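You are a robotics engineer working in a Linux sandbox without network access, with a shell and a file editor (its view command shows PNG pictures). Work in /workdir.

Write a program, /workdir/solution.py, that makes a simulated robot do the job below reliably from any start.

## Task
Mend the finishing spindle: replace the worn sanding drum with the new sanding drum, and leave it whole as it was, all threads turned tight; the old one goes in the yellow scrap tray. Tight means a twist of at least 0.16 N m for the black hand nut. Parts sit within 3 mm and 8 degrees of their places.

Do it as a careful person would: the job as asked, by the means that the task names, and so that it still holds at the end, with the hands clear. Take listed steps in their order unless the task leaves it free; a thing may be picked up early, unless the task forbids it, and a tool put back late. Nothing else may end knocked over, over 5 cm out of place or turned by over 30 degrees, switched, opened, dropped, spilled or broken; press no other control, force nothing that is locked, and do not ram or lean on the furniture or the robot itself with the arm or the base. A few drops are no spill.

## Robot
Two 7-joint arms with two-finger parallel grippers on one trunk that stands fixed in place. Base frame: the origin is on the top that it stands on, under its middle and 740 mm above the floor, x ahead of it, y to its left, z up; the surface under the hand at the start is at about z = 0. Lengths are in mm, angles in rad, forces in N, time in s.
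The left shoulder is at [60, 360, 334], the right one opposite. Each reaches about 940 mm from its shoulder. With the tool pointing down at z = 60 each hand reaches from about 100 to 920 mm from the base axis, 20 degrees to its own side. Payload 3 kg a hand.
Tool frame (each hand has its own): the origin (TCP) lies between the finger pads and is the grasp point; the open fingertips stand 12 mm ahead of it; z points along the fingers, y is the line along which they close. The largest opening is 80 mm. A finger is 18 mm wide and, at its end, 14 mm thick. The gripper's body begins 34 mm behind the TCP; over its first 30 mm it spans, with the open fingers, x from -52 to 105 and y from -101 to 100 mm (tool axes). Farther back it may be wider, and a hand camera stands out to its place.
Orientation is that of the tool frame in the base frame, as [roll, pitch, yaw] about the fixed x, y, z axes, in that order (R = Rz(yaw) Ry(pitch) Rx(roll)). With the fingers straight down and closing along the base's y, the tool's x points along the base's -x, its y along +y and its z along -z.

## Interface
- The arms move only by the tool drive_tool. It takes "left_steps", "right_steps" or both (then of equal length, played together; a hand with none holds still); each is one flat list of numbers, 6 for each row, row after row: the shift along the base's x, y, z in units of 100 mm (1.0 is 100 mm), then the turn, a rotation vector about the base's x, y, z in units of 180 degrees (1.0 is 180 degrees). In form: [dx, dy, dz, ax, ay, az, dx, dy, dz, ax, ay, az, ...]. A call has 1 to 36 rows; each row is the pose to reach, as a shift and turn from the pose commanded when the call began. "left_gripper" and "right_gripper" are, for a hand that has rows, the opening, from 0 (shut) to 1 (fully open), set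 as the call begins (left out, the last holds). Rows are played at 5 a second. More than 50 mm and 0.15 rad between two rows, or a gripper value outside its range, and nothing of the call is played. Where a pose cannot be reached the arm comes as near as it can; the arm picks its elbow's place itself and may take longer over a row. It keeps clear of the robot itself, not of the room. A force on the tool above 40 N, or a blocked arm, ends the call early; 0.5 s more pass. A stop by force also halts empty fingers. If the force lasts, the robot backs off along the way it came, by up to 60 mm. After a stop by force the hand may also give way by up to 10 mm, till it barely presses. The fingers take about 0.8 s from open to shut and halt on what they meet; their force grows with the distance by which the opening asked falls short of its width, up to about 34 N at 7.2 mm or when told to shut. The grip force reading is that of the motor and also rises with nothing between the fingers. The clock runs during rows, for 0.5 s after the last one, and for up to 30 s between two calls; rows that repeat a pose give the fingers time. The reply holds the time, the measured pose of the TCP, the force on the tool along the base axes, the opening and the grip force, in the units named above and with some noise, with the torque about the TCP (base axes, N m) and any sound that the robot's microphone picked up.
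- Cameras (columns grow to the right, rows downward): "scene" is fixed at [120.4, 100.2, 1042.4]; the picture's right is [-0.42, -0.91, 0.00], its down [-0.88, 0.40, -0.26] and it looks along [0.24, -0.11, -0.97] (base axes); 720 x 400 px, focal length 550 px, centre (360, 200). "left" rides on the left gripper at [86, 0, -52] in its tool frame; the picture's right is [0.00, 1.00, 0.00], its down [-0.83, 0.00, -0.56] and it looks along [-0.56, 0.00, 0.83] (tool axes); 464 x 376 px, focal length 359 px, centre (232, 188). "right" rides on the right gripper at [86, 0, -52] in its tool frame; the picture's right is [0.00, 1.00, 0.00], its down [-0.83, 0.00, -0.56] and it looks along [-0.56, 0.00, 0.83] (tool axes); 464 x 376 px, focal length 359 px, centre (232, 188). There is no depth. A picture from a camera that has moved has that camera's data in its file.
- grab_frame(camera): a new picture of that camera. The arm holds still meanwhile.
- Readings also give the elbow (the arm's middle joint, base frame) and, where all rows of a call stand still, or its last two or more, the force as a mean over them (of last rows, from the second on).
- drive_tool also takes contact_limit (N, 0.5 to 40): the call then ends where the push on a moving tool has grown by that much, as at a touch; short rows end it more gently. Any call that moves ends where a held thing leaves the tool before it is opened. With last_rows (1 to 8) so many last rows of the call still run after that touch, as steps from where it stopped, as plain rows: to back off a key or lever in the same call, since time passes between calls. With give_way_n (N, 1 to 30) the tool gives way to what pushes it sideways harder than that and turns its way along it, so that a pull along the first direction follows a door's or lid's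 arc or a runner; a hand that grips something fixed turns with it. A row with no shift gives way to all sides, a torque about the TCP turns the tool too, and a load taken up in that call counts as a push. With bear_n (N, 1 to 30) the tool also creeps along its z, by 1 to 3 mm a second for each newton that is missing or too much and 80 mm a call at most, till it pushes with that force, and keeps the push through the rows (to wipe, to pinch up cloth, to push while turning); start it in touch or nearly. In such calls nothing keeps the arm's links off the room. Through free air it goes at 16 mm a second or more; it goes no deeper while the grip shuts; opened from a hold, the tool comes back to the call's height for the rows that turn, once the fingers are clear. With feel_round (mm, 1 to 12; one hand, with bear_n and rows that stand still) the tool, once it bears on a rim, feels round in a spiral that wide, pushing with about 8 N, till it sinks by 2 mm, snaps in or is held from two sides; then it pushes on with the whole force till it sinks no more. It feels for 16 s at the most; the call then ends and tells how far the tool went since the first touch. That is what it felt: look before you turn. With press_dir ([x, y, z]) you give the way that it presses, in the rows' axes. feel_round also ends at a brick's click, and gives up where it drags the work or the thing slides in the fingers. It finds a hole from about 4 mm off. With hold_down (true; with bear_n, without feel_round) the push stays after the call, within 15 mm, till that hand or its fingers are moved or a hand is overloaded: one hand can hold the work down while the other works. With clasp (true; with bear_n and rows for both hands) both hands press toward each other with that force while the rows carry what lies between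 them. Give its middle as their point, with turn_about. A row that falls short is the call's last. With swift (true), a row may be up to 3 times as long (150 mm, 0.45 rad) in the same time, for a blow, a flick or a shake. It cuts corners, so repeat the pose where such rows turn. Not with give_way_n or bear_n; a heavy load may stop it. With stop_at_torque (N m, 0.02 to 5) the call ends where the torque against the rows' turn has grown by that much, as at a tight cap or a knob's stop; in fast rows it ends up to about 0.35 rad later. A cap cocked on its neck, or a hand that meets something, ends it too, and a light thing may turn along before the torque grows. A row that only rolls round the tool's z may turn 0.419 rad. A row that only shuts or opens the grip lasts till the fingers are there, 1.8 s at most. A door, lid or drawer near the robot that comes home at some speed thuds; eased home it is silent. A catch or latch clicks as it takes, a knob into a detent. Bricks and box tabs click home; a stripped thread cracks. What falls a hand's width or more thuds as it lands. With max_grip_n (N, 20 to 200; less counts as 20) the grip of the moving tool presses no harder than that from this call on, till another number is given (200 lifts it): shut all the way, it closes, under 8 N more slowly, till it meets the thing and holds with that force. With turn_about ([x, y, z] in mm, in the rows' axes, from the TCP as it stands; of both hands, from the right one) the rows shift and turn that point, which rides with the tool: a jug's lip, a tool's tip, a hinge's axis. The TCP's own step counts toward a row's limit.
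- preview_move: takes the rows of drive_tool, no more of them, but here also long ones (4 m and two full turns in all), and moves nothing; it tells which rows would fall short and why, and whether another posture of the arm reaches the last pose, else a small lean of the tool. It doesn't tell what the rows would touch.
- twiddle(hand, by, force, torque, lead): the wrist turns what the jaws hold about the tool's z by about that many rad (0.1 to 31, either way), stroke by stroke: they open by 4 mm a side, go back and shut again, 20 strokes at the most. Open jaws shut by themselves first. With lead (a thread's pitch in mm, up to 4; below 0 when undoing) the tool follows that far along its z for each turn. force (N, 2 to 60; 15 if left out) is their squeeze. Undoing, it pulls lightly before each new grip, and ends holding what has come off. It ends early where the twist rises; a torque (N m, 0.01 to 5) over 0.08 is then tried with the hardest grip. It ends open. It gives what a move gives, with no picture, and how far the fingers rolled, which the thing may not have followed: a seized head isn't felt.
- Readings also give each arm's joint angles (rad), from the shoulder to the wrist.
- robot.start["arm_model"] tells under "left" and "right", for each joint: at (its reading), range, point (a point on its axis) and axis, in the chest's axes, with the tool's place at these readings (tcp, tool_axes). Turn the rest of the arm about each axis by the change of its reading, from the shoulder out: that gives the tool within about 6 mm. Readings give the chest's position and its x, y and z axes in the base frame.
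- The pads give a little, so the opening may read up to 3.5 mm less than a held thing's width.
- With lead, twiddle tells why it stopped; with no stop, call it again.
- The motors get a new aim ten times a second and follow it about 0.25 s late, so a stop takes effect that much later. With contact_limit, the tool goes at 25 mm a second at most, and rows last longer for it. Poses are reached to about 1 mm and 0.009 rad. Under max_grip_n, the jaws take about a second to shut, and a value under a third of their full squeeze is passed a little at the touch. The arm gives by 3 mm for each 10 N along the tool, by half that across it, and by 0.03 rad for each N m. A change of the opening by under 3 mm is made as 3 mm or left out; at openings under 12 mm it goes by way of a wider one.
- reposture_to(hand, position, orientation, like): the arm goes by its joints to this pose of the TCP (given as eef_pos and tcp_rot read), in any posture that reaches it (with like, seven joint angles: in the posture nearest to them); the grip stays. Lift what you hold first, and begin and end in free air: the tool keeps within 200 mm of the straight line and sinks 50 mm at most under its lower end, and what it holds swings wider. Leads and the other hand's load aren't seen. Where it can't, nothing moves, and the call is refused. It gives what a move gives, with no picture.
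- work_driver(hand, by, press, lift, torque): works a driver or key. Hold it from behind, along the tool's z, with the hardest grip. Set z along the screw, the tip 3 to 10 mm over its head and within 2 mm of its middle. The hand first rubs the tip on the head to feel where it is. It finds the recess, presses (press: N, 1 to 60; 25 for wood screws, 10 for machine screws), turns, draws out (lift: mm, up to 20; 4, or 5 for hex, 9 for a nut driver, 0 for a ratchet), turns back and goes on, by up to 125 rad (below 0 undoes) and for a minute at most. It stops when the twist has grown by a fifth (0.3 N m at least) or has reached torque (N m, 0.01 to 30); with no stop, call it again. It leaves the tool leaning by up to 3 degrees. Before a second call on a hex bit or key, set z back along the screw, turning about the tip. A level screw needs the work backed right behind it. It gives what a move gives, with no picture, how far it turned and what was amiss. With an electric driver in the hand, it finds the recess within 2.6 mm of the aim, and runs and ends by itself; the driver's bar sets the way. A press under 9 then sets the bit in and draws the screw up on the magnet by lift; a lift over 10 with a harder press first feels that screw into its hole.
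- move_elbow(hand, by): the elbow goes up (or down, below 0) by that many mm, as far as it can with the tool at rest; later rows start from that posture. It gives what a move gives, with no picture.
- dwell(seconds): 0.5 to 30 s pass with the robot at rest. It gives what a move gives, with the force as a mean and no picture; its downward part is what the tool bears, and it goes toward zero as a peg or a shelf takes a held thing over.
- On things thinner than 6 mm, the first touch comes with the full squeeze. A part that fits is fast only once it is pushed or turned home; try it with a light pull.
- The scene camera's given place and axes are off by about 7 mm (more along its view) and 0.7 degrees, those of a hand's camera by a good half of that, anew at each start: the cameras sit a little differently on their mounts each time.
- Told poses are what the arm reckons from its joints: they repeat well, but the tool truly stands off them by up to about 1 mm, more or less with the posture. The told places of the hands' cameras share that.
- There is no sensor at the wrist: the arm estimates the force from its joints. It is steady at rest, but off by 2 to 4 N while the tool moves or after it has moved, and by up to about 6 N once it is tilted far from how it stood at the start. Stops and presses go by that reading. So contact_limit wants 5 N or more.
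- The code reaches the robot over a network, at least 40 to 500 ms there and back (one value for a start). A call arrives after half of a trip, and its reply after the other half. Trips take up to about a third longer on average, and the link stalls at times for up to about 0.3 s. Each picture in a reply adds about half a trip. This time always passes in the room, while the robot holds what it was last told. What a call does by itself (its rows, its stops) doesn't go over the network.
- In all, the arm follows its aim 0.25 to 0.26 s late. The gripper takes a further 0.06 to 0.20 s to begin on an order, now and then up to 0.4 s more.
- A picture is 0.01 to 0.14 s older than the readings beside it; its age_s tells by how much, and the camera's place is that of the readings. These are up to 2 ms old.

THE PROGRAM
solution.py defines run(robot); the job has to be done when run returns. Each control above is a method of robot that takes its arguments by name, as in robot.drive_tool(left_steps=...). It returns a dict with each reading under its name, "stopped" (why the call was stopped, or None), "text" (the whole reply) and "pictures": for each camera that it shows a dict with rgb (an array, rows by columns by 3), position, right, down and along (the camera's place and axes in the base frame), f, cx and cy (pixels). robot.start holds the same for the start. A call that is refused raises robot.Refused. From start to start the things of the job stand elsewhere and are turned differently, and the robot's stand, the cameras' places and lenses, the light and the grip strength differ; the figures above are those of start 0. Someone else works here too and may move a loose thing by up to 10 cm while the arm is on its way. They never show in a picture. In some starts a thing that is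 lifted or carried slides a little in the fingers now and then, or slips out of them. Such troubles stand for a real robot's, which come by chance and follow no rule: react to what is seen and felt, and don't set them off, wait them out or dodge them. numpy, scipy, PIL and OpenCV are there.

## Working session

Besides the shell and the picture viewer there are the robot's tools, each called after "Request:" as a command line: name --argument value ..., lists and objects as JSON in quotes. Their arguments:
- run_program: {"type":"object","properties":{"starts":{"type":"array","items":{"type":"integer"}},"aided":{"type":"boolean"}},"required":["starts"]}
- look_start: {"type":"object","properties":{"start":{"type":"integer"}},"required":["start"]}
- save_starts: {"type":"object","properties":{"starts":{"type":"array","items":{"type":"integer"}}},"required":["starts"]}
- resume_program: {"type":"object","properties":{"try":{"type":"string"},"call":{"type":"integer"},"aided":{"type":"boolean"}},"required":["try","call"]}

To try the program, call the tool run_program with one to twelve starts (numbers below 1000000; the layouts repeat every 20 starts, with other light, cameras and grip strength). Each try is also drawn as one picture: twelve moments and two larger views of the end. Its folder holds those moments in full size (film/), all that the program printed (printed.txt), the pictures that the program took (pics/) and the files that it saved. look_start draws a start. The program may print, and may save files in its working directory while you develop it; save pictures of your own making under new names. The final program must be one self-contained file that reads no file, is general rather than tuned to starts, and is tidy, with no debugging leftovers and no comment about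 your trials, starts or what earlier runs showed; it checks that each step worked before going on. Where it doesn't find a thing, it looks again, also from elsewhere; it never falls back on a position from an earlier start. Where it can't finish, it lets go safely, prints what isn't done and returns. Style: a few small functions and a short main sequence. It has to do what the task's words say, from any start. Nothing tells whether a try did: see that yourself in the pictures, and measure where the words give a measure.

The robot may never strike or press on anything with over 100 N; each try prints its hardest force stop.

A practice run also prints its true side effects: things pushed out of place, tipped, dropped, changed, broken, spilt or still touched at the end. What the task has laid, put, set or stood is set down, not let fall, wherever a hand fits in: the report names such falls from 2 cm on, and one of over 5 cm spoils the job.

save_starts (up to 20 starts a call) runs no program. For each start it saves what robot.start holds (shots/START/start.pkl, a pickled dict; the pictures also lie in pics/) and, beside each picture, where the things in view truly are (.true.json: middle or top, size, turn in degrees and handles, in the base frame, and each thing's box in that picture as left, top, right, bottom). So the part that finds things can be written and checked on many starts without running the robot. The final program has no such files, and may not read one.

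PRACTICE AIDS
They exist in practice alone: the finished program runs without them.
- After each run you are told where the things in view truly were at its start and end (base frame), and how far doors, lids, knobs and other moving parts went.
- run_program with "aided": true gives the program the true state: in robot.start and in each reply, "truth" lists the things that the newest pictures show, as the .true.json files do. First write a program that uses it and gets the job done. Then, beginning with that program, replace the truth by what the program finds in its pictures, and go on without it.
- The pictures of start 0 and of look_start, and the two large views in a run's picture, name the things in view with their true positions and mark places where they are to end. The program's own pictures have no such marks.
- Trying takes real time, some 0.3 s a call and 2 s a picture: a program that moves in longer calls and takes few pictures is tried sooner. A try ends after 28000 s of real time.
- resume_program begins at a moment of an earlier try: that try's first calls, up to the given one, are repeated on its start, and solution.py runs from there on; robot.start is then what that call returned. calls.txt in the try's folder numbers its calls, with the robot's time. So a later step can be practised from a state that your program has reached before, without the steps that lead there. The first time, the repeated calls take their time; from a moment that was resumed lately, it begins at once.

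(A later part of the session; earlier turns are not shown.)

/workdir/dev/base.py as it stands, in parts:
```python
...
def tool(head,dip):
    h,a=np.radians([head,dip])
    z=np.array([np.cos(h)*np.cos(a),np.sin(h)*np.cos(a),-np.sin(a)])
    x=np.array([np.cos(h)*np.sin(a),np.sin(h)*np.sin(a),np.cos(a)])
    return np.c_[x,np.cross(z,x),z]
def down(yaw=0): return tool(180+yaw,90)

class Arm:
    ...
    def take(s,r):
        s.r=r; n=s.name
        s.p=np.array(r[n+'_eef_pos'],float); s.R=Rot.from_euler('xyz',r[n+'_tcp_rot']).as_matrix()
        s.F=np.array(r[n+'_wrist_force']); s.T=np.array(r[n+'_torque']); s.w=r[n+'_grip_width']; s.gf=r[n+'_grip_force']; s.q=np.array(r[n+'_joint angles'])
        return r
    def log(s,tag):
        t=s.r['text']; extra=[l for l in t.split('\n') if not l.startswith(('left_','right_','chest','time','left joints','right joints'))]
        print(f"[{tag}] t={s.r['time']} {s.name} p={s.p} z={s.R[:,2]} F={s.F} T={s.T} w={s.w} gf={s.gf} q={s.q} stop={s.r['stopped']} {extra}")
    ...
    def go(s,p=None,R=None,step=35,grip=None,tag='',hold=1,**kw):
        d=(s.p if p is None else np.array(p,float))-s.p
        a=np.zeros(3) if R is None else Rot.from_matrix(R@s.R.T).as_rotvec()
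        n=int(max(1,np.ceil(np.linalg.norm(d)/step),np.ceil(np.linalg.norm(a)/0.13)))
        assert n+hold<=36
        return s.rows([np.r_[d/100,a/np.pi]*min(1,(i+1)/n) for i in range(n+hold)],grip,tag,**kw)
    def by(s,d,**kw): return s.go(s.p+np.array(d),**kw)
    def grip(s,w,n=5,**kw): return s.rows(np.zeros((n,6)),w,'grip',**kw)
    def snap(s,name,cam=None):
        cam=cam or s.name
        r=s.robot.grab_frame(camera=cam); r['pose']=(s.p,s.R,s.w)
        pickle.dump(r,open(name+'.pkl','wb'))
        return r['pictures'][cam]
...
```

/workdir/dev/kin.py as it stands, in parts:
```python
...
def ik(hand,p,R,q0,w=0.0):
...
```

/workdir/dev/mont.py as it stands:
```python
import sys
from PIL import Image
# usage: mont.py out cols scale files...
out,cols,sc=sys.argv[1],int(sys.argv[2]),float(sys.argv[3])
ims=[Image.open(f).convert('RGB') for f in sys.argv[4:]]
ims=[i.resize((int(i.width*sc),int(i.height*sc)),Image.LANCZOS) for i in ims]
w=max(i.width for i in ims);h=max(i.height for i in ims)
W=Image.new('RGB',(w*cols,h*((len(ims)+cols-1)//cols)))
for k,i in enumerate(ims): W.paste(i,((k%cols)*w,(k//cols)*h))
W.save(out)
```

Request:
run_program --starts '[0]' --aided true

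```text
start 0: the program ran to its end; ended at 16 s after 10 calls; force stops 0; side effects: none; picture: runs/006_start0/film.png
truly, at the start (base frame, mm): new sanding drum middle [296.0, -122.0, 29.0], turned -14.0 degrees; polishing brush wheel middle [370.0, 60.0, 104.0], turned -90.0 degrees; steel flange middle [370.0, 60.0, 126.0], turned -90.0 degrees; black hand nut middle [370.0, 60.0, 141.0], turned -90.0 degrees; scrap tray top [425.0, -115.0, 16.0], turned -90.0 degrees; spindle leaflet middle [630.0, 60.0, 133.0], turned -90.0 degrees; orange buffing cloth middle [486.0, -369.0, 15.0], its own corners [[435.0, -349.0, 1.0], [372.0, -402.0, 12.0], [586.0, -337.0, 1.0], [544.0, -268.0, 1.0]], 30% lying open; yellow scrap tray middle [425.0, -115.0, 25.0], turned -90.0 degrees; blue work t-shirt middle [482.0, 543.0, 44.0], its own corners (two of the hem, then the upper outer ends) [[388.0, 535.0, 4.0], [492.0, 562.0, 2.0], [401.0, 414.0, 12.0], [413.0, 602.0, 1.0]], the middle of its top edge [592.0, 511.0, 4.0], 12% lying open
truly, at the end (base frame, mm): new sanding drum middle [296.0, -122.0, 29.0], turned -14.0 degrees; polishing brush wheel middle [370.0, 60.0, 104.0], turned -90.0 degrees; scrap tray top [425.0, -115.0, 16.0], turned -90.0 degrees; spindle stand middle [370.0, 60.0, 77.0], turned -90.0 degrees; yellow scrap tray middle [425.0, -115.0, 25.0], turned -90.0 degrees; spindle board middle [370.0, 60.0, 6.0], turned -90.0 degrees; spindle leaflet middle [630.0, 60.0, 133.0], turned -90.0 degrees; orange buffing cloth middle [486.0, -369.0, 15.0], its own corners [[435.0, -349.0, 1.0], [372.0, -402.0, 12.0], [586.0, -337.0, 1.0], [544.0, -268.0, 1.0]], 30% lying open
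[] t=2.0 left p=[400.3 200.9 330.1] z=[-0. -0. -1.] F=[1.  0.8 0.1] T=[0.18 0.13 0.  ] w=79.9 gf=0.0 q=[ 0.22 -0.54  0.21  2.6   0.12  1.08  0.34] stop=None []
[] t=4.0 right p=[ 399.6 -229.6  380. ] z=[ 0. -0. -1.] F=[ 2.  -0.2 -0.7] T=[0.12 0.16 0.25] w=79.9 gf=0.1 q=[ 0.19 -0.62  0.15  2.53  0.09  1.23  0.28] stop=None []
[] t=7.8 right p=[ 380.8 -120.3  329.4] z=[-0.    0.94 -0.34] F=[ 0.  -0.9 -1.3] T=[ 0.48 -0.21  0.34] w=79.9 gf=0.2 q=[ 0.25 -0.5   0.    2.81  1.46  1.16  0.9 ] stop=None []
[] t=9.9 right p=[ 369.4 -120.2  300.5] z=[0.   0.88 0.47] F=[ 2.2  0.3 -5. ] T=[ 1.   -0.24  0.42] w=79.9 gf=0.1 q=[ 0.27  0.14 -0.21  2.79  1.76  2.06  0.25] stop=None []
[] t=11.4 left p=[339.5 129.9 300.3] z=[-0. -0. -1.] F=[1.3 1.7 0.2] T=[-0.02  0.17 -0.06] w=79.9 gf=0.1 q=[ 0.33 -0.58  0.35  2.68  0.22  1.02  0.51] stop=None []
[] t=13.7 left p=[341.  129.6 299.8] z=[-0.  0. -1.] F=[1.3 0.8 0.8] T=[ 0.05  0.17 -0.08] w=79.9 gf=0.1 q=[ 0.17 -0.61  0.5   2.68  0.32  1.04  1.21] stop=None []
[] t=16.0 left p=[339.8 129.6 300.5] z=[-0.  0. -1.] F=[0.7 1.1 0.1] T=[-0.16  0.09 -0.18] w=79.9 gf=0.2 q=[ 0.02 -0.67  0.64  2.67  0.43  1.08  1.9 ] stop=None []
```

```bash
cd /workdir; python3 dev/mont.py tmp/m.png 3 1.2 $(ls runs/006_start0/pics/*.png | grep -v 000_)
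```

```text
(no output)
```

View /workdir/tmp/m.png

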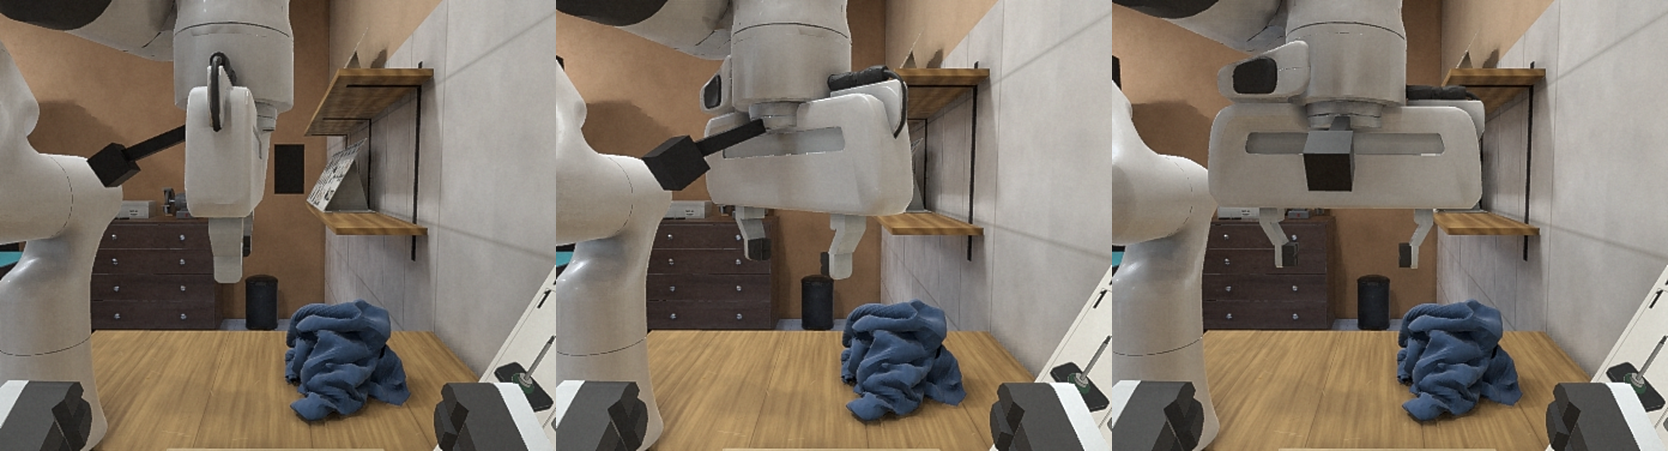

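```bash
cd /workdir; cat >> dev/base.py <<'E'
    def call(s,name,**kw):
        s.take(getattr(s.robot,name)(**kw)); s.log(name); return s.r
def truth(r,names=('drum','nut','flange','wheel','spacer')):
    for t in r.get('truth',[]):
        if any(n in t['name'] for n in names): print('    T',{k:v for k,v in t.items() if k not in('box','size')})
E
cat > dev/e3.py <<'E'
def run(robot):
    L,Rr=Arm(robot,'left'),Arm(robot,'right')
    print(type(robot.start['truth']))
    L.go([370,60,300],down())
    L.go([370,60,190],down()); L.snap('a')
    L.go([370,60,148],down(),grip=55,step=15); L.go([370,60,148],down())
    L.snap('b')
    L.grip(0,max_grip_n=25)
    for k in range(4):
        r=L.call('twiddle',hand='left',by=-20,force=20,torque=0.6,lead=-1.5)
        p=robot.grab_frame(camera='left'); truth(p)
        if L.w<39: break
E
cat dev/base.py dev/e3.py > solution.py
```

```text
(no output)
```

Request:
run_program --starts '[0]' --aided true

```text
start 0: the program ran to its end; ended at 195 s after 13 calls; force stops 0; side effects: spindle nut is still touched; picture: runs/007_start0/film.png
truly, at the start (base frame, mm): new sanding drum middle [296.0, -122.0, 29.0], turned -14.0 degrees; polishing brush wheel middle [370.0, 60.0, 104.0], turned -90.0 degrees; steel flange middle [370.0, 60.0, 126.0], turned -90.0 degrees; black hand nut middle [370.0, 60.0, 141.0], turned -90.0 degrees; scrap tray top [425.0, -115.0, 16.0], turned -90.0 degrees; spindle leaflet middle [630.0, 60.0, 133.0], turned -90.0 degrees; orange buffing cloth middle [486.0, -369.0, 15.0], its own corners [[435.0, -349.0, 1.0], [372.0, -402.0, 12.0], [586.0, -337.0, 1.0], [544.0, -268.0, 1.0]], 30% lying open; yellow scrap tray middle [425.0, -115.0, 25.0], turned -90.0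 degrees; blue work t-shirt middle [482.0, 543.0, 44.0], its own corners (two of the hem, then the upper outer ends) [[388.0, 535.0, 4.0], [492.0, 562.0, 2.0], [401.0, 414.0, 12.0], [413.0, 602.0, 1.0]], the middle of its top edge [592.0, 511.0, 4.0], 12% lying open
truly, at the end (base frame, mm): new sanding drum middle [296.0, -122.0, 29.0], turned -14.0 degrees; polishing brush wheel middle [370.0, 60.0, 104.0], turned -90.0 degrees; steel flange middle [370.0, 60.0, 126.0], turned -90.0 degrees; black hand nut middle [370.0, 60.0, 154.0], turned -42.0 degrees; scrap tray top [425.0, -115.0, 16.0], turned -90.0 degrees; spindle stand middle [370.0, 60.0, 77.0], turned -90.0 degrees; spindle board middle [370.0, 60.0, 6.0], turned -90.0 degrees; yellow scrap tray middle [425.0, -115.0, 25.0], turned -90.0 degrees; spindle leaflet middle [630.0, 60.0, 133.0], turned -90.0 degrees; orange buffing cloth middle [486.0, -369.0, 15.0], its own corners [[435.0, -349.0, 1.0], [372.0, -402.0, 12.0], [586.0, -337.0, 1.0], [544.0, -268.0, 1.0]], 30% lying open
=None []
[grip] t=9.2 left p=[370.4  60.2 147.8] z=[-0. -0. -1.] F=[0.3 0.8 1.3] T=[ 0.08 -0.11 -0.03] w=37.5 gf=20.3 q=[ 0.3   0.01  0.47  2.62 -0.01  0.51  0.77] stop=None []
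[twiddle] t=71.3 left p=[369.9  59.9 150.5] z=[ 0.   -0.01 -1.  ] F=[0.4 0.3 0.9] T=[ 0.01 -0.06 -0.33] w=57.5 gf=0.1 q=[ 0.35 -0.01  0.41  2.63  0.02  0.5   1.62] stop=None ['fingers rolled: -13.439', 'strokes: 5']
    T {'name': 'new sanding drum', 'centre': [296.0, -122.0, 29.0], 'yaw': -14.0, 'tilt': 0, 'foot_top_z': [12.0, 46.0]}
    T {'name': 'polishing brush wheel', 'centre': [370.0, 60.0, 104.0], 'yaw': -90.0, 'tilt': 0, 'foot_top_z': [86.0, 122.0]}
    T {'name': 'steel flange', 'centre': [370.0, 60.0, 126.0], 'yaw': -90.0, 'tilt': 0, 'foot_top_z': [122.0, 130.0]}
    T {'name': 'black hand nut', 'centre': [370.0, 60.0, 144.0], 'yaw': -41.0, 'tilt': 0, 'foot_top_z': [134.0, 154.0]}
    T {'name': 'worn sanding drum', 'centre': [370.0, 60.0, 55.0], 'yaw': -90.0, 'tilt': 0, 'foot_top_z': [38.0, 72.0]}
[twiddle] t=134.8 left p=[369.9  60.2 153.2] z=[-0.01 -0.01 -1.  ] F=[0.3 0.1 1. ] T=[-0.06 -0.13 -0.25] w=57.5 gf=0.1 q=[ 0.36 -0.01  0.41  2.62  0.03  0.53  1.61] stop=None ['fingers rolled: -12.566', 'strokes: 5']
    T {'name': 'new sanding drum', 'centre': [296.0, -122.0, 29.0], 'yaw': -14.0, 'tilt': 0, 'foot_top_z': [12.0, 46.0]}
    T {'name': 'polishing brush wheel', 'centre': [370.0, 60.0, 104.0], 'yaw': -90.0, 'tilt': 0, 'foot_top_z': [86.0, 122.0]}
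    T {'name': 'steel flange', 'centre': [370.0, 60.0, 126.0], 'yaw': -90.0, 'tilt': 0, 'foot_top_z': [122.0, 130.0]}
    T {'name': 'black hand nut', 'centre': [370.0, 60.0, 147.0], 'yaw': -42.0, 'tilt': 0, 'foot_top_z': [137.0, 157.0]}
[twiddle] t=194.6 left p=[369.6  60.  160.2] z=[ 0.   -0.01 -1.  ] F=[0.8 0.  0.3] T=[ 0.06 -0.01 -0.07] w=37.5 gf=19.9 q=[ 0.36 -0.03  0.41  2.63  0.04  0.54  1.61] stop=it has come off its thread and is still held ['fingers rolled: -12.566', 'strokes: 5', 'stopped: it has come off its thread and is still held']
    T {'name': 'new sanding drum', 'centre': [296.0, -122.0, 29.0], 'yaw': -14.0, 'tilt': 0, 'foot_top_z': [12.0, 46.0]}
    T {'name': 'polishing brush wheel', 'centre': [370.0, 60.0, 104.0], 'yaw': -90.0, 'tilt': 0, 'foot_top_z': [86.0, 122.0]}
    T {'name': 'steel flange', 'centre': [370.0, 60.0, 126.0], 'yaw': -90.0, 'tilt': 0, 'foot_top_z': [122.0, 130.0]}
    T {'name': 'black hand nut', 'centre': [370.0, 60.0, 154.0], 'yaw': -42.0, 'tilt': 1, 'foot_top_z': [144.0, 165.0]}
```

```bash
cd /workdir; cat > dev/e4.py <<'E'
def run(robot):
    L,Rr=Arm(robot,'left'),Arm(robot,'right')
    S=np.array([370,60,0.])
    def see(n):
        L.snap(n); truth(pickle.load(open(n+'.pkl','rb')),('nut','flange','wheel','spacer','worn'))
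    def park(xy,z,w):
        L.go(np.r_[L.p[:2],175]); L.go(np.r_[S[:2]+xy,175],down()); L.go(np.r_[S[:2]+xy,z+10])
        L.by([0,0,-16],step=3,contact_limit=6,tag='touch'); L.grip(w); L.go(np.r_[S[:2]+xy,175])
    see('held_nut')
    park([95,110],29,55); 
    L.go(S+[0,0,190],down()); see('flange_on')
    L.go(S+[0,0,135],grip=60,step=15); L.go(S+[0,0,135]); L.grip(0,max_grip_n=25); see('flange_held0')
    L.go(S+[0,0,170],step=8); see('flange_held')
    park([95,175],25,58)
    L.go(S+[0,0,190],down()); see('wheel_on')
    L.go(S+[0,0,123],grip=60,step=15); L.go(S+[0,0,123]); L.grip(0,max_grip_n=25); see('wheel_held0')
    L.go(S+[0,0,190],step=8); see('wheel_held')
    L.go(S+[-85,160,190]); L.go(S+[-85,160,60]); L.by([0,0,-16],step=3,contact_limit=6,tag='touch'); L.grip(60); L.by([0,0,50]); see('wheel_parked'); L.by([0,0,100])
    L.go(S+[0,0,190],down()); see('spacer_on')
    L.go(S+[0,90,200],tool(-90,38)); see('side0')
    L.go(S+[0,60,130],tool(-90,38)); see('side1')
E
cat dev/base.py dev/e4.py > solution.py
```

```text
(no output)
```

Request:
resume_program --try "007_start0" --call 12 --aided true

```text
start 0: the program ran to its end; ended at 252 s after 42 calls; force stops 0; side effects: none; picture: runs/008_start0/film.png
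truly, at the start (base frame, mm): new sanding drum middle [296.0, -122.0, 29.0], turned -14.0 degrees; polishing brush wheel middle [370.0, 60.0, 104.0], turned -90.0 degrees; steel flange middle [370.0, 60.0, 126.0], turned -90.0 degrees; black hand nut middle [370.0, 60.0, 141.0], turned -90.0 degrees; scrap tray top [425.0, -115.0, 16.0], turned -90.0 degrees; spindle leaflet middle [630.0, 60.0, 133.0], turned -90.0 degrees; orange buffing cloth middle [486.0, -369.0, 15.0], its own corners [[435.0, -349.0, 1.0], [372.0, -402.0, 12.0], [586.0, -337.0, 1.0], [544.0, -268.0, 1.0]], 30% lying open; yellow scrap tray middle [425.0, -115.0, 25.0], turned -90.0 degrees; blue work t-shirt middle [482.0, 543.0, 44.0], its own corners (two of the hem, then the upper outer ends) [[388.0, 535.0, 4.0], [492.0, 562.0, 2.0], [401.0, 414.0, 12.0], [413.0, 602.0, 1.0]], the middle of its top edge [592.0, 511.0, 4.0], 12% lying open
truly, at the end (base frame, mm): new sanding drum middle [296.0, -122.0, 29.0], turned -14.0 degrees; brass spacer middle [370.0, 60.0, 79.0], turned -90.0 degrees; worn sanding drum middle [370.0, 60.0, 55.0], turned -90.0 degrees; scrap tray top [425.0, -115.0, 16.0], turned -90.0 degrees; spindle stand middle [370.0, 60.0, 77.0], turned -90.0 degrees; spindle board middle [370.0, 60.0, 6.0], turned -90.0 degrees; spindle leaflet middle [630.0, 60.0, 133.0], turned -90.0 degrees; yellow scrap tray middle [425.0, -115.0, 25.0], turned -90.0 degrees; orange buffing cloth middle [486.0, -369.0, 15.0], its own corners [[435.0, -349.0, 1.0], [372.0, -402.0, 12.0], [586.0, -337.0, 1.0], [544.0, -268.0, 1.0]], 30% lying open; blue work t-shirt middle [482.0, 543.0, 44.0], its own corners (two of the hem, then the upper outer ends) [[388.0, 535.0, 4.0],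 [492.0, 562.0, 2.0], [401.0, 414.0, 12.0], [413.0, 602.0, 1.0]], the middle of its top edge [592.0, 511.0, 4.0], 12% lying open
ilt': 0, 'foot_top_z': [12.0, 32.0]}
[] t=244.8 left p=[285.  220.6 199.5] z=[ 0. -0. -1.] F=[ 0.9  0.3 -0.1] T=[ 0.08 -0.08 -0.3 ] w=59.6 gf=0.0 q=[-0.32 -1.23  1.11  3.01  1.07  1.29 -0.2 ] stop=None []
[] t=246.9 left p=[370.1  60.3 189.7] z=[-0. -0. -1.] F=[ 1.3  1.7 -0.1] T=[-0.2   0.09  0.02] w=59.6 gf=0.0 q=[-0.71 -1.04  1.46  2.51  1.16  1.21 -0.03] stop=None []
    T {'name': 'brass spacer', 'centre': [370.0, 60.0, 79.0], 'yaw': -90.0, 'tilt': 0, 'foot_top_z': [72.0, 86.0]}
    T {'name': 'polishing brush wheel', 'centre': [286.0, 221.0, 30.0], 'yaw': -90.0, 'tilt': 0, 'foot_top_z': [12.0, 48.0]}
    T {'name': 'steel flange', 'centre': [465.0, 234.0, 16.0], 'yaw': -90.0, 'tilt': 0, 'foot_top_z': [12.0, 20.0]}
    T {'name': 'black hand nut', 'centre': [466.0, 169.0, 22.0], 'yaw': -91.0, 'tilt': 0, 'foot_top_z': [12.0, 32.0]}
    T {'name': 'worn sanding drum', 'centre': [370.0, 60.0, 55.0], 'yaw': -90.0, 'tilt': 0, 'foot_top_z': [38.0, 72.0]}
[] t=250.6 left p=[370.2 149.3 199.3] z=[ 0.   -0.79 -0.61] F=[1.4 0.3 0.2] T=[-0.01 -0.24 -0.31] w=59.6 gf=0.0 q=[-0.86 -0.71  1.18  2.86  1.69  1.46  0.72] stop=None []
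    T {'name': 'brass spacer', 'centre': [370.0, 60.0, 79.0], 'yaw': -90.0, 'tilt': 0, 'foot_top_z': [72.0, 86.0]}
    T {'name': 'polishing brush wheel', 'centre': [286.0, 221.0, 30.0], 'yaw': -90.0, 'tilt': 0, 'foot_top_z': [12.0, 48.0]}
    T {'name': 'steel flange', 'centre': [465.0, 234.0, 16.0], 'yaw': -90.0, 'tilt': 0, 'foot_top_z': [12.0, 20.0]}
    T {'name': 'black hand nut', 'centre': [466.0, 169.0, 22.0], 'yaw': -91.0, 'tilt': 0, 'foot_top_z': [12.0, 32.0]}
    T {'name': 'worn sanding drum', 'centre': [370.0, 60.0, 55.0], 'yaw': -90.0, 'tilt': 0, 'foot_top_z': [38.0, 72.0]}
[] t=252.2 left p=[369.7 120.3 131. ] z=[ 0.   -0.78 -0.62] F=[ 1.4  0.6 -0.3] T=[ 0.   -0.01 -0.12] w=59.6 gf=0.1 q=[-1.1  -0.57  1.58  2.8   1.88  1.31  0.58] stop=None []
    T {'name': 'brass spacer', 'centre': [370.0, 60.0, 79.0], 'yaw': -90.0, 'tilt': 0, 'foot_top_z': [72.0, 86.0]}
    T {'name': 'polishing brush wheel', 'centre': [286.0, 221.0, 30.0], 'yaw': -90.0, 'tilt': 0, 'foot_top_z': [12.0, 48.0]}
    T {'name': 'steel flange', 'centre': [465.0, 234.0, 16.0], 'yaw': -90.0, 'tilt': 0, 'foot_top_z': [12.0, 20.0]}
    T {'name': 'black hand nut', 'centre': [466.0, 169.0, 22.0], 'yaw': -91.0, 'tilt': 0, 'foot_top_z': [12.0, 32.0]}
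    T {'name': 'worn sanding drum', 'centre': [370.0, 60.0, 55.0], 'yaw': -90.0, 'tilt': 0, 'foot_top_z': [38.0, 72.0]}
```

```bash
cd /workdir; grep -v "^    T" runs/008_start0/printed.txt | sed 's/z=\[[^]]*\]//; s/T=\[[^]]*\]//' | cut -c1-200; python3 dev/mont.py tmp/m.png 4 1 $(ls runs/008_start0/pics/*.png | grep -v 000_)
```

```text
[] t=195.8 left p=[369.6  60.3 175.2]  F=[1.1 0.5 0.9]  w=37.5 gf=20.0 q=[ 0.37 -0.08  0.41  2.62  0.06  0.59  1.59] stop=None []
[] t=198.0 left p=[465.1 170.3 175.4]  F=[1.1 0.4 0.4]  w=37.5 gf=19.8 q=[ 0.24 -0.03  0.2   2.57  0.01  0.6   0.44] stop=None []
[] t=199.6 left p=[464.9 169.8  38.4]  F=[ 1.1  0.8 -0.1]  w=37.5 gf=19.7 q=[ 0.29  0.37  0.11  2.54 -0.18  0.24  0.58] stop=None []
[touch] t=201.4 left p=[465.6 169.   27.6]  F=[1.5 1.  0.8]  w=37.5 gf=20.0 q=[ 0.3   0.4   0.1   2.53 -0.19  0.21  0.59] stop=stopped in row 6 (left hand): the force on the tool changed by as much as
[grip] t=203.2 left p=[465.6 169.   27.6]  F=[1.5 0.9 0.9]  w=55.4 gf=0.1 q=[ 0.3   0.4   0.1   2.53 -0.19  0.21  0.59] stop=None []
[] t=205.0 left p=[463.9 170.4 174.9]  F=[ 0.9  0.  -0.1]  w=55.4 gf=0.1 q=[ 0.23 -0.03  0.21  2.57  0.01  0.6   0.44] stop=None []
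[] t=206.8 left p=[370.5  60.4 190.6]  F=[1.5 0.3 0.5]  w=55.4 gf=0.0 q=[ 0.39 -0.11  0.39  2.61  0.08  0.64  0.7 ] stop=None []
[] t=208.5 left p=[370.3  59.6 134.4]  F=[1.  0.5 1.7]  w=60.5 gf=0.2 q=[ 0.38  0.05  0.39  2.62 -0.02  0.47  0.78] stop=None []
[] t=209.5 left p=[370.1  59.7 135.5]  F=[0.8 0.3 1. ]  w=60.5 gf=0.0 q=[ 0.38  0.04  0.39  2.63 -0.02  0.48  0.78] stop=None []
[grip] t=211.9 left p=[370.2  59.8 135.4]  F=[0.7 0.2 1.1]  w=39.5 gf=21.9 q=[ 0.38  0.04  0.39  2.63 -0.02  0.48  0.78] stop=None []
[] t=213.9 left p=[369.5  60.  169.7]  F=[0.3 0.2 0.2]  w=39.5 gf=21.7 q=[ 0.38 -0.06  0.39  2.62  0.05  0.58  0.72] stop=None []
[] t=215.0 left p=[369.6  60.3 175.5]  F=[0.2 0.2 0.2]  w=39.5 gf=21.8 q=[ 0.38 -0.07  0.39  2.62  0.06  0.6   0.72] stop=None []
[] t=217.0 left p=[464.9 235.3 174.5]  F=[ 1.6  0.1 -0.3]  w=39.5 gf=22.3 q=[ 0.17 -0.09  0.14  2.65  0.01  0.58  0.29] stop=None []
[] t=218.6 left p=[465.2 234.2  34.8]  F=[ 1.5  1.4 -1.1]  w=39.5 gf=22.0 q=[ 0.2   0.35  0.07  2.61 -0.15  0.19  0.41] stop=None []
[touch] t=220.3 left p=[464.9 234.2  25.3]  F=[ 1.1  1.3 -0.5]  w=39.5 gf=21.9 q=[ 0.21  0.38  0.06  2.6  -0.15  0.17  0.42] stop=stopped in row 5 (left hand): the force on the tool changed by as much
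[grip] t=222.1 left p=[464.9 234.2  25.3]  F=[ 1.3  1.2 -0.4]  w=58.5 gf=0.1 q=[ 0.21  0.38  0.06  2.6  -0.15  0.17  0.42] stop=None []
[] t=223.9 left p=[464.7 235.3 175.6]  F=[ 0.4 -0.2  0.1]  w=58.5 gf=0.0 q=[ 0.15 -0.09  0.15  2.64  0.02  0.59  0.29] stop=None []
[] t=225.9 left p=[370.   59.6 189.8]  F=[0.7 0.3 0.2]  w=58.5 gf=0.0 q=[ 0.36 -0.11  0.42  2.61  0.08  0.64  0.71] stop=None []
[] t=227.8 left p=[370.7  59.9 123.6]  F=[1.7 1.  2.6]  w=58.5 gf=0.0 q=[ 0.35  0.08  0.41  2.63 -0.07  0.44  0.82] stop=None []
[] t=228.8 left p=[370.4  60.1 123.7]  F=[3.  0.6 3.4]  w=58.5 gf=0.1 q=[ 0.35  0.08  0.41  2.63 -0.07  0.44  0.82] stop=None []
[grip] t=231.2 left p=[369.4  60.5 123.1]  F=[0.9 1.3 4.4]  w=41.4 gf=20.3 q=[ 0.35  0.08  0.41  2.63 -0.07  0.44  0.83] stop=None []
[] t=233.9 left p=[370.2  60.4 188.9]  F=[ 0.5  1.4 -1.3]  w=41.6 gf=20.3 q=[ 0.36 -0.11  0.42  2.61  0.07  0.64  0.71] stop=None []
[] t=236.6 left p=[284.9 219.  190. ]  F=[ 0.7  0.6 -0.6]  w=41.6 gf=20.5 q=[-0.23 -1.06  1.04  3.03  1.    1.12 -0.12] stop=None []
[] t=238.2 left p=[285.5 220.   60. ]  F=[ 0.9  0.8 -0.5]  w=41.6 gf=20.7 q=[-0.65 -0.95  1.78  2.96  1.65  0.92 -0.42] stop=None []
[touch] t=240.0 left p=[285.5 220.6  49.3]  F=[ 0.8 -0.1  1. ]  w=41.6 gf=20.7 q=[-0.69 -0.95  1.84  2.94  1.7   0.91 -0.45] stop=stopped in row 6 (left hand): the force on the tool changed by as much
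[grip] t=242.0 left p=[285.6 220.6  49.8]  F=[1.4 0.1 2.3]  w=59.6 gf=0.1 q=[-0.69 -0.95  1.84  2.94  1.69  0.91 -0.45] stop=None []
[] t=243.2 left p=[285.1 220.7  98.9]  F=[ 0.1  0.3 -0.5]  w=59.6 gf=0.1 q=[-0.49 -0.96  1.55  3.01  1.46  0.97 -0.33] stop=None []
[] t=244.8 left p=[285.  220.6 199.5]  F=[ 0.9  0.3 -0.1]  w=59.6 gf=0.0 q=[-0.32 -1.23  1.11  3.01  1.07  1.29 -0.2 ] stop=None []
[] t=246.9 left p=[370.1  60.3 189.7]  F=[ 1.3  1.7 -0.1]  w=59.6 gf=0.0 q=[-0.71 -1.04  1.46  2.51  1.16  1.21 -0.03] stop=None []
[] t=250.6 left p=[370.2 149.3 199.3]  F=[1.4 0.3 0.2]  w=59.6 gf=0.0 q=[-0.86 -0.71  1.18  2.86  1.69  1.46  0.72] stop=None []
[] t=252.2 left p=[369.7 120.3 131. ]  F=[ 1.4  0.6 -0.3]  w=59.6 gf=0.1 q=[-1.1  -0.57  1.58  2.8   1.88  1.31  0.58] stop=None []
```

View /workdir/tmp/m.png

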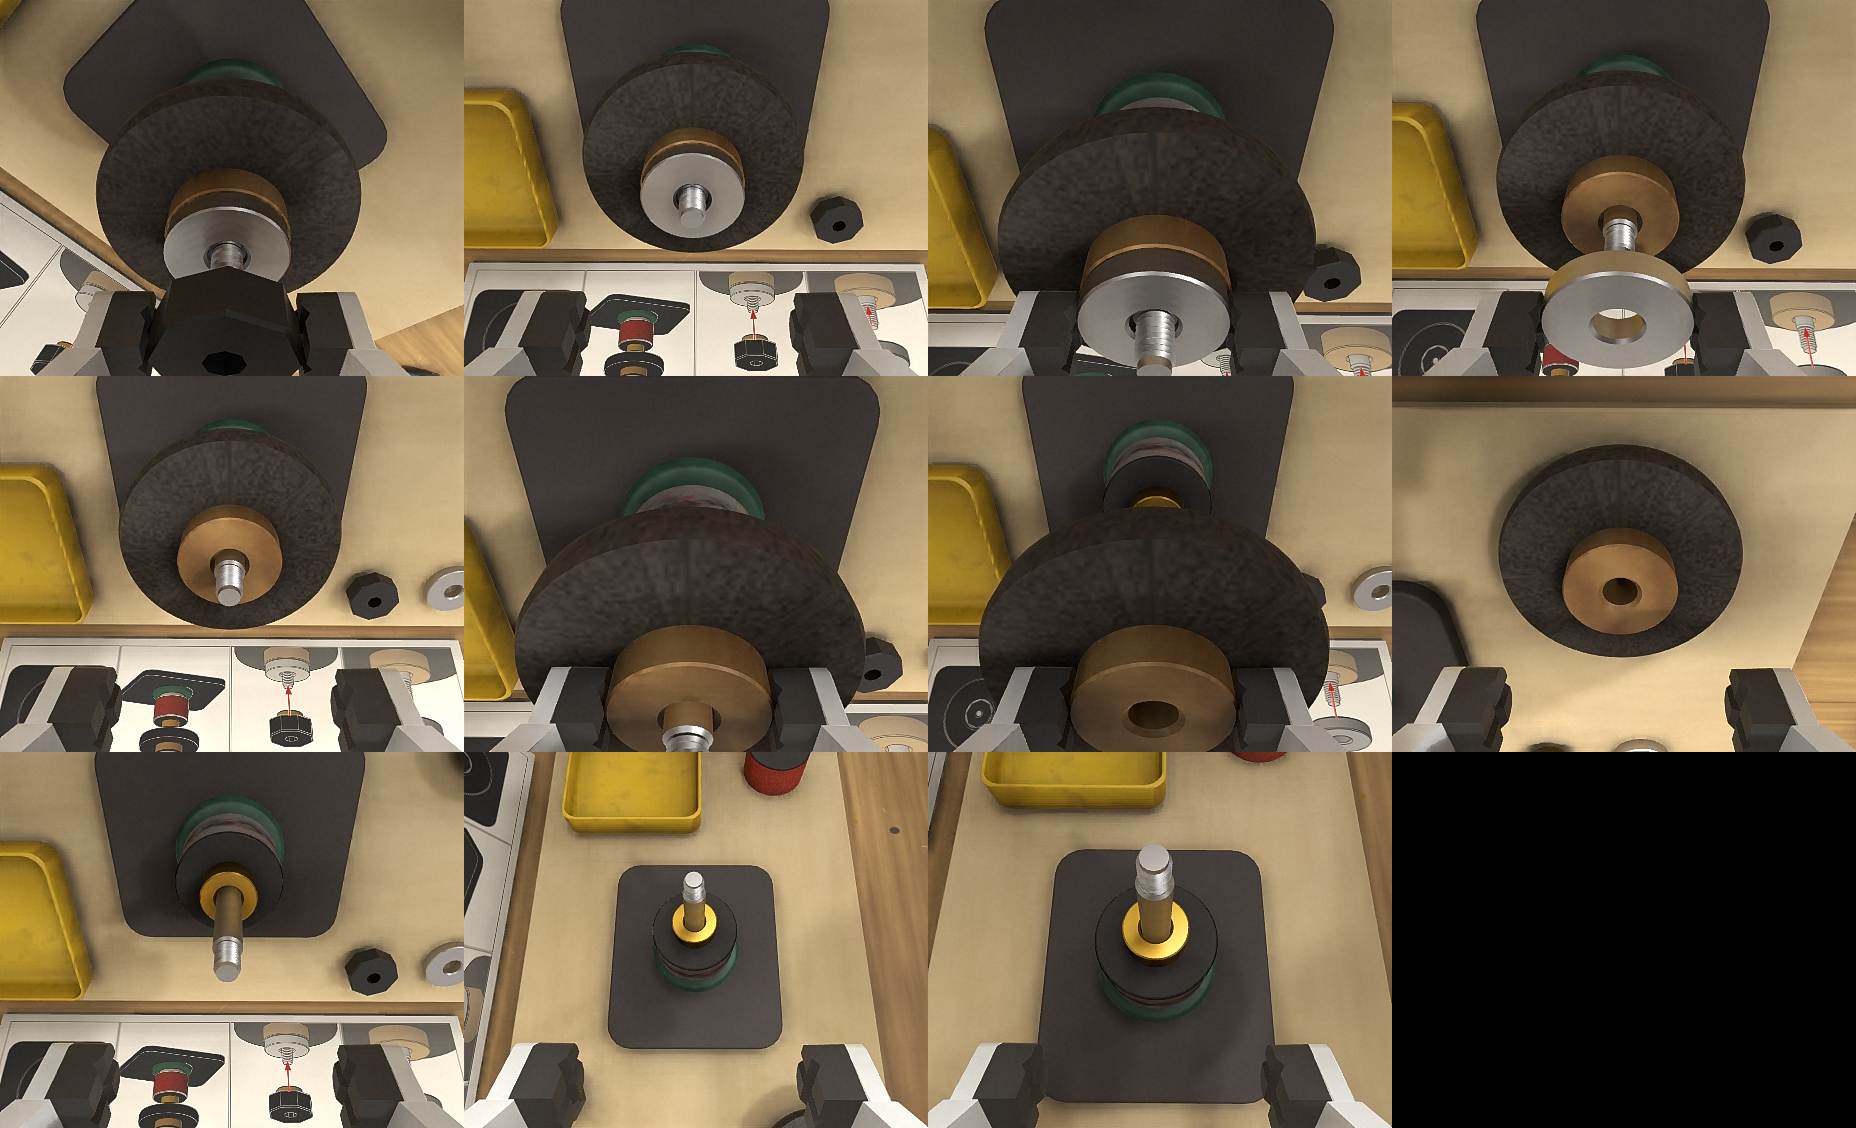

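```bash
cd /workdir; python3 -c "
import json,numpy as np
for i in range(20):
    T={}
    for c in ['scene','left','right']:
        for t in json.load(open(f'shots/{i}/pics/000_{c}.true.json'))['things']: T[t['name']]=t
    s=np.array(T['black hand nut']['centre'][:2])
    o=[i,s,'drum',np.array(T['new sanding drum']['centre'][:2])-s,'leaf',np.array(T['spindle leaflet']['centre'][:2])-s]
    for n in ['blue work t-shirt','orange buffing cloth']:
        if n in T:
            c=np.array(T[n]['corners'])[:,:2]-s; o+=[n[:4],c.min(0),c.max(0),T[n]['top_z']]
    print(*o)
"; cat > dev/t1.py <<'E'
from kin import *
np.set_printoptions(precision=2,suppress=True,linewidth=200)
hand='left'
for sp in [(370,60),(270,10),(320,160),(370,-40),(370,160)]:
  for off,zs in [((0,0),(62,190)),((45,125),(27,100)),((-45,115),(27,100))]:
    for head in [-90,-105]:
      o=[]
      for z in zs:
        q,e,mg=ik(hand,np.array([sp[0]+off[0],sp[1]+off[1],z*1.]),tool(head,38),np.array([0.2,0.1,-0.1,2.7,1.6,1.1,0.26]),2)
        o+=[q,round(e,1),round(mg,2)]
      print(sp,off,head,*o)
E
cd dev; python3 t1.py; cd ..; cat > dev/e5.py <<'E'
def run(robot):
    L,Rr=Arm(robot,'left'),Arm(robot,'right')
    S=np.array([370,60,0.]); RS=tool(-90,38)
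    def see(n,cam=None):
        L.snap(n,cam); truth(pickle.load(open(n+'.pkl','rb')),('spacer','worn'))
    L.go(S+[0,40,100],RS,grip=50); L.go(S+[0,20,90],RS,step=8,contact_limit=8);L.go(S+[0,3,88],RS,step=8,contact_limit=8); L.go(S+[0,3,88],RS); see('sp0')
    L.grip(0,max_grip_n=25); see('sp1')
    L.go(S+[0,3,175],RS,step=8); see('sp2')
    L.go(S+[20,110,175],RS); L.go(S+[20,110,40],RS);  L.by([0,0,-16],step=3,contact_limit=6,tag='touch'); L.grip(50); see('sp3'); L.by([0,20,40]); see('sp4')
    L.go(S+[0,60,100],RS,grip=80); see('d0'); L.go(S+[0,40,70],RS,step=8,contact_limit=8);L.go(S+[0,3,62],RS,step=8,contact_limit=8); L.go(S+[0,3,62],RS); see('d1')
    L.grip(0,max_grip_n=25); see('d2')
    L.go(S+[0,3,185],RS,step=8); see('d3')
    L.go(S+[0,3,62],RS,step=8,contact_limit=8); see('d4')
E
cat dev/base.py dev/e5.py > solution.py; tail -1 runs/008_start0/calls.txt
```

```text
0 [370.  60.] drum [ -74. -182.] leaf [260.   0.] blue [ 22. 335.] [197. 558.] 144.0 oran [   2. -507.] [ 253. -328.] 57.0
1 [370.  60.] drum [ -79. -174.] leaf [266.   5.] blue [ 22. 335.] [197. 558.] 144.0 oran [   2. -507.] [ 253. -328.] 57.0
2 [370. 110.] drum [-148. -182.] leaf [264. -54.] blue [ 22. 335.] [197. 558.] 144.0 oran [   2. -507.] [ 253. -328.] 57.0
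3 [370.  10.] drum [ -86. -158.] leaf [265.   0.] oran [   2. -507.] [ 253. -328.] 57.0
4 [270.  10.] drum [ -65. -130.] leaf [269. -16.] oran [   2. -507.] [ 253. -328.] 57.0
5 [320.  10.] drum [ -85. -135.] leaf [263.   2.] blue [ 22. 335.] [197. 558.] 144.0 oran [   2. -507.] [ 252. -328.] 57.0
6 [370. -40.] drum [-122. -177.] leaf [258.  -8.] oran [   2. -507.] [ 253. -328.] 57.0
7 [370.  60.] drum [-124. -182.] leaf [264.  12.] blue [ 22. 335.] [197. 558.] 144.0 oran [   2. -507.] [ 253. -328.] 57.0
8 [370. 160.] drum [ -69. -150.] leaf [258.  60.] blue [ 22. 335.] [197. 558.] 144.0 oran [   2. -507.] [ 253. -328.] 57.0
9 [370.  60.] drum [ -63. -135.] leaf [257.  22.] blue [ 22. 335.] [197. 558.] 144.0 oran [   2. -507.] [ 253. -328.] 57.0
10 [370.  60.] drum [-154. -182.] leaf [267. -16.] blue [ 22. 335.] [197. 558.] 144.0 oran [   2. -507.] [ 253. -328.] 57.0
11 [370.  60.] drum [ -85. -135.] leaf [265. -36.] oran [   2. -507.] [ 253. -328.] 57.0
12 [270.  10.] drum [-115. -180.] leaf [262.  56.] oran [   2. -507.] [ 253. -328.] 57.0
13 [320.  10.] drum [-124. -188.] leaf [266.  34.] oran [   2. -507.] [ 253. -328.] 57.0
14 [270.  10.] drum [-123. -189.] leaf [262. -16.] oran [   2. -507.] [ 252. -328.] 57.0
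15 [320. 160.] drum [-137. -185.] leaf [264.   9.] blue [ 22. 335.] [197. 558.] 144.0 oran [   2. -507.] [ 253. -328.] 57.0
16 [370.  60.] drum [ -85. -135.] leaf [269. -36.] blue [ 22. 335.] [197. 558.] 144.0 oran [   2. -507.] [ 253. -328.] 57.0
17 [320. -40.] drum [-136. -176.] leaf [258.  -5.] oran [   2. -507.] [ 253. -328.] 57.0
18 [370.  60.] drum [ -85. -135.] leaf [262. -33.] blue [ 22. 335.] [197. 558.] 144.0 oran [   2. -507.] [ 253. -328.] 57.0
19 [370.  10.] drum [ -85. -135.] leaf [262.  19.] oran [   2. -507.] [ 253. -328.] 57.0
(370, 60) (0, 0) -90 [0.12 0.34 0.45 2.59 1.95 0.67 0.21] 0.0 0.45 [ 0.92 -0.13 -0.3   2.73  1.67  0.67  0.7 ] 0.0 0.31
(370, 60) (0, 0) -105 [-0.04  0.4   0.57  2.54  1.53  0.67  0.33] 0.0 0.5 [-0.28 -0.1   0.81  2.66  1.42  0.95  0.7 ] 0.0 0.38
(370, 60) (45, 125) -90 [-0.18  0.45  0.36  2.57  1.57  0.75  0.19] 0.0 0.47 [0.17 0.16 0.02 2.67 1.51 0.88 0.39] 0.0 0.36
(370, 60) (45, 125) -105 [ 0.31  0.46 -0.14  2.49  1.37  0.99  0.23] 0.0 0.55 [ 0.54  0.23 -0.38  2.58  1.28  1.06  0.39] 0.0 0.46
(370, 60) (-45, 115) -90 [-0.29  0.39  0.52  2.77  1.78  0.71 -0.02] 0.0 0.27 [-0.76  0.01  1.06  2.91  1.68  0.85  0.29] 0.0 0.13
(370, 60) (-45, 115) -105 [0.19 0.36 0.07 2.72 1.51 0.89 0.09] 0.0 0.32 [ 1.06  0.09 -0.8   2.83  1.4   0.99  0.31] 0.0 0.21
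(270, 10) (0, 0) -90 [ 0.16  0.34  0.67  2.67  2.36  0.62 -0.01] 0.0 0.36 [ 1.66 -0.27 -0.7   2.79  2.09  0.39  0.49] 0.0 0.25
(270, 10) (0, 0) -105 [0.12 0.36 0.68 2.64 1.95 0.62 0.14] 0.0 0.39 [ 1.3  -0.21 -0.44  2.8   1.65  0.63  0.68] 0.0 0.24
(270, 10) (45, 125) -90 [-0.36  0.47  0.71  2.74  1.93  0.61 -0.1 ] 0.0 0.3 [-0.87  0.08  1.31  2.89  1.83  0.76  0.27] 0.0 0.15
(270, 10) (45, 125) -105 [-0.13  0.41  0.5   2.7   1.58  0.71  0.08] 0.0 0.33 [ 0.77  0.07 -0.37  2.82  1.52  0.92  0.32] 0.0 0.21
(270, 10) (-45, 115) -90 [-0.37  0.49  0.81  2.89  2.23  0.65 -0.37] 0.1 0.14 [ 2.02 -0.6  -1.57  2.98  2.24  0.31 -0.32] 0.1 0.06
(270, 10) (-45, 115) -105 [-0.3   0.46  0.77  2.86  1.87  0.61 -0.18] 0.1 0.18 [ 1.55 -0.13 -0.96  3.02  1.74  0.75  0.22] 0.0 0.02
(320, 160) (0, 0) -90 [-0.56  0.29  0.86  2.83  1.78  0.67  0.08] 0.0 0.2 [-0.12 -0.47  0.5   3.01  1.56  1.04  0.7 ] 0.0 0.03
(320, 160) (0, 0) -105 [ 0.48  0.22 -0.15  2.78  1.52  0.94  0.19] 0.0 0.26 [-0.55 -0.45  0.84  2.9   1.37  1.3   0.57] 0.0 0.14
(320, 160) (45, 125) -90 [ 0.33  0.4  -0.42  2.7   1.48  1.07  0.07] 0.0 0.33 [ 0.86  0.12 -0.98  2.81  1.31  1.06  0.28] 0.0 0.22
(320, 160) (45, 125) -105 [ 0.36  0.44 -0.44  2.62  1.25  1.12  0.07] 0.0 0.42 [ 0.71  0.19 -0.82  2.71  1.1   1.15  0.25] 0.0 0.32
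(320, 160) (-45, 115) -90 [ 0.14  0.3  -0.22  2.92  1.55  0.97 -0.1 ] 0.0 0.12 [-1.5  -0.64  1.52  3.04  1.57  1.55  0.15] 4.9 0.0
(320, 160) (-45, 115) -105 [ 0.66  0.41 -0.67  2.84  1.39  1.15 -0.09] 0.0 0.19 [-1.34 -0.14  1.26  2.97  1.15  1.11  0.17] 0.1 0.06
(370, -40) (0, 0) -90 [0.25 0.48 0.54 2.38 2.11 0.51 0.21] 0.0 0.66 [-0.18  0.08  1.02  2.52  1.84  0.52  0.7 ] 0.0 0.52
(370, -40) (0, 0) -105 [0.19 0.51 0.56 2.36 1.66 0.57 0.39] 0.0 0.68 [-0.02  0.11  0.78  2.48  1.49  0.7   0.78] 0.0 0.55
(370, -40) (45, 125) -90 [0.1  0.49 0.34 2.47 1.82 0.69 0.2 ] 0.0 0.57 [-0.23  0.29  0.7   2.57  1.69  0.63  0.4 ] 0.0 0.47
(370, -40) (45, 125) -105 [0.01 0.53 0.4  2.42 1.42 0.71 0.32] 0.0 0.62 [0.23 0.27 0.18 2.51 1.4  0.86 0.48] 0.0 0.53
(370, -40) (-45, 115) -90 [-0.03  0.46  0.57  2.64  2.08  0.64 -0.04] 0.0 0.39 [-0.47  0.21  1.07  2.76  1.97  0.61  0.23] 0.0 0.28
(370, -40) (-45, 115) -105 [0.07 0.45 0.46 2.6  1.7  0.69 0.13] 0.0 0.43 [-0.19  0.18  0.75  2.72  1.59  0.74  0.37] 0.0 0.32
(370, 160) (0, 0) -90 [-0.11  0.26  0.39  2.72  1.7   0.77  0.21] 0.0 0.32 [-0.36 -0.32  0.66  2.86  1.51  1.04  0.67] 0.0 0.18
(370, 160) (0, 0) -105 [ 0.55  0.29 -0.27  2.65  1.46  1.    0.26] 0.0 0.39 [-0.36 -0.2   0.6   2.76  1.23  1.12  0.61] 0.0 0.28
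(370, 160) (45, 125) -90 [ 0.24  0.44 -0.33  2.57  1.43  1.06  0.16] 0.0 0.46 [ 0.46  0.19 -0.57  2.67  1.29  1.07  0.34] 0.0 0.37
(370, 160) (45, 125) -105 [ 0.4   0.51 -0.48  2.48  1.24  1.19  0.14] 0.0 0.56 [ 0.45  0.26 -0.56  2.57  1.08  1.18  0.31] 0.0 0.47
(370, 160) (-45, 115) -90 [ 0.3   0.35 -0.36  2.81  1.53  1.03  0.  ] 0.0 0.23 [-1.21 -0.03  1.11  2.93  1.31  0.97  0.26] 0.0 0.1
(370, 160) (-45, 115) -105 [ 0.46  0.4  -0.49  2.73  1.31  1.1   0.01] 0.0 0.31 [ 1.02  0.11 -1.11  2.84  1.11  1.1   0.23] 0.0 0.2
54 252.3 s grab_frame
```

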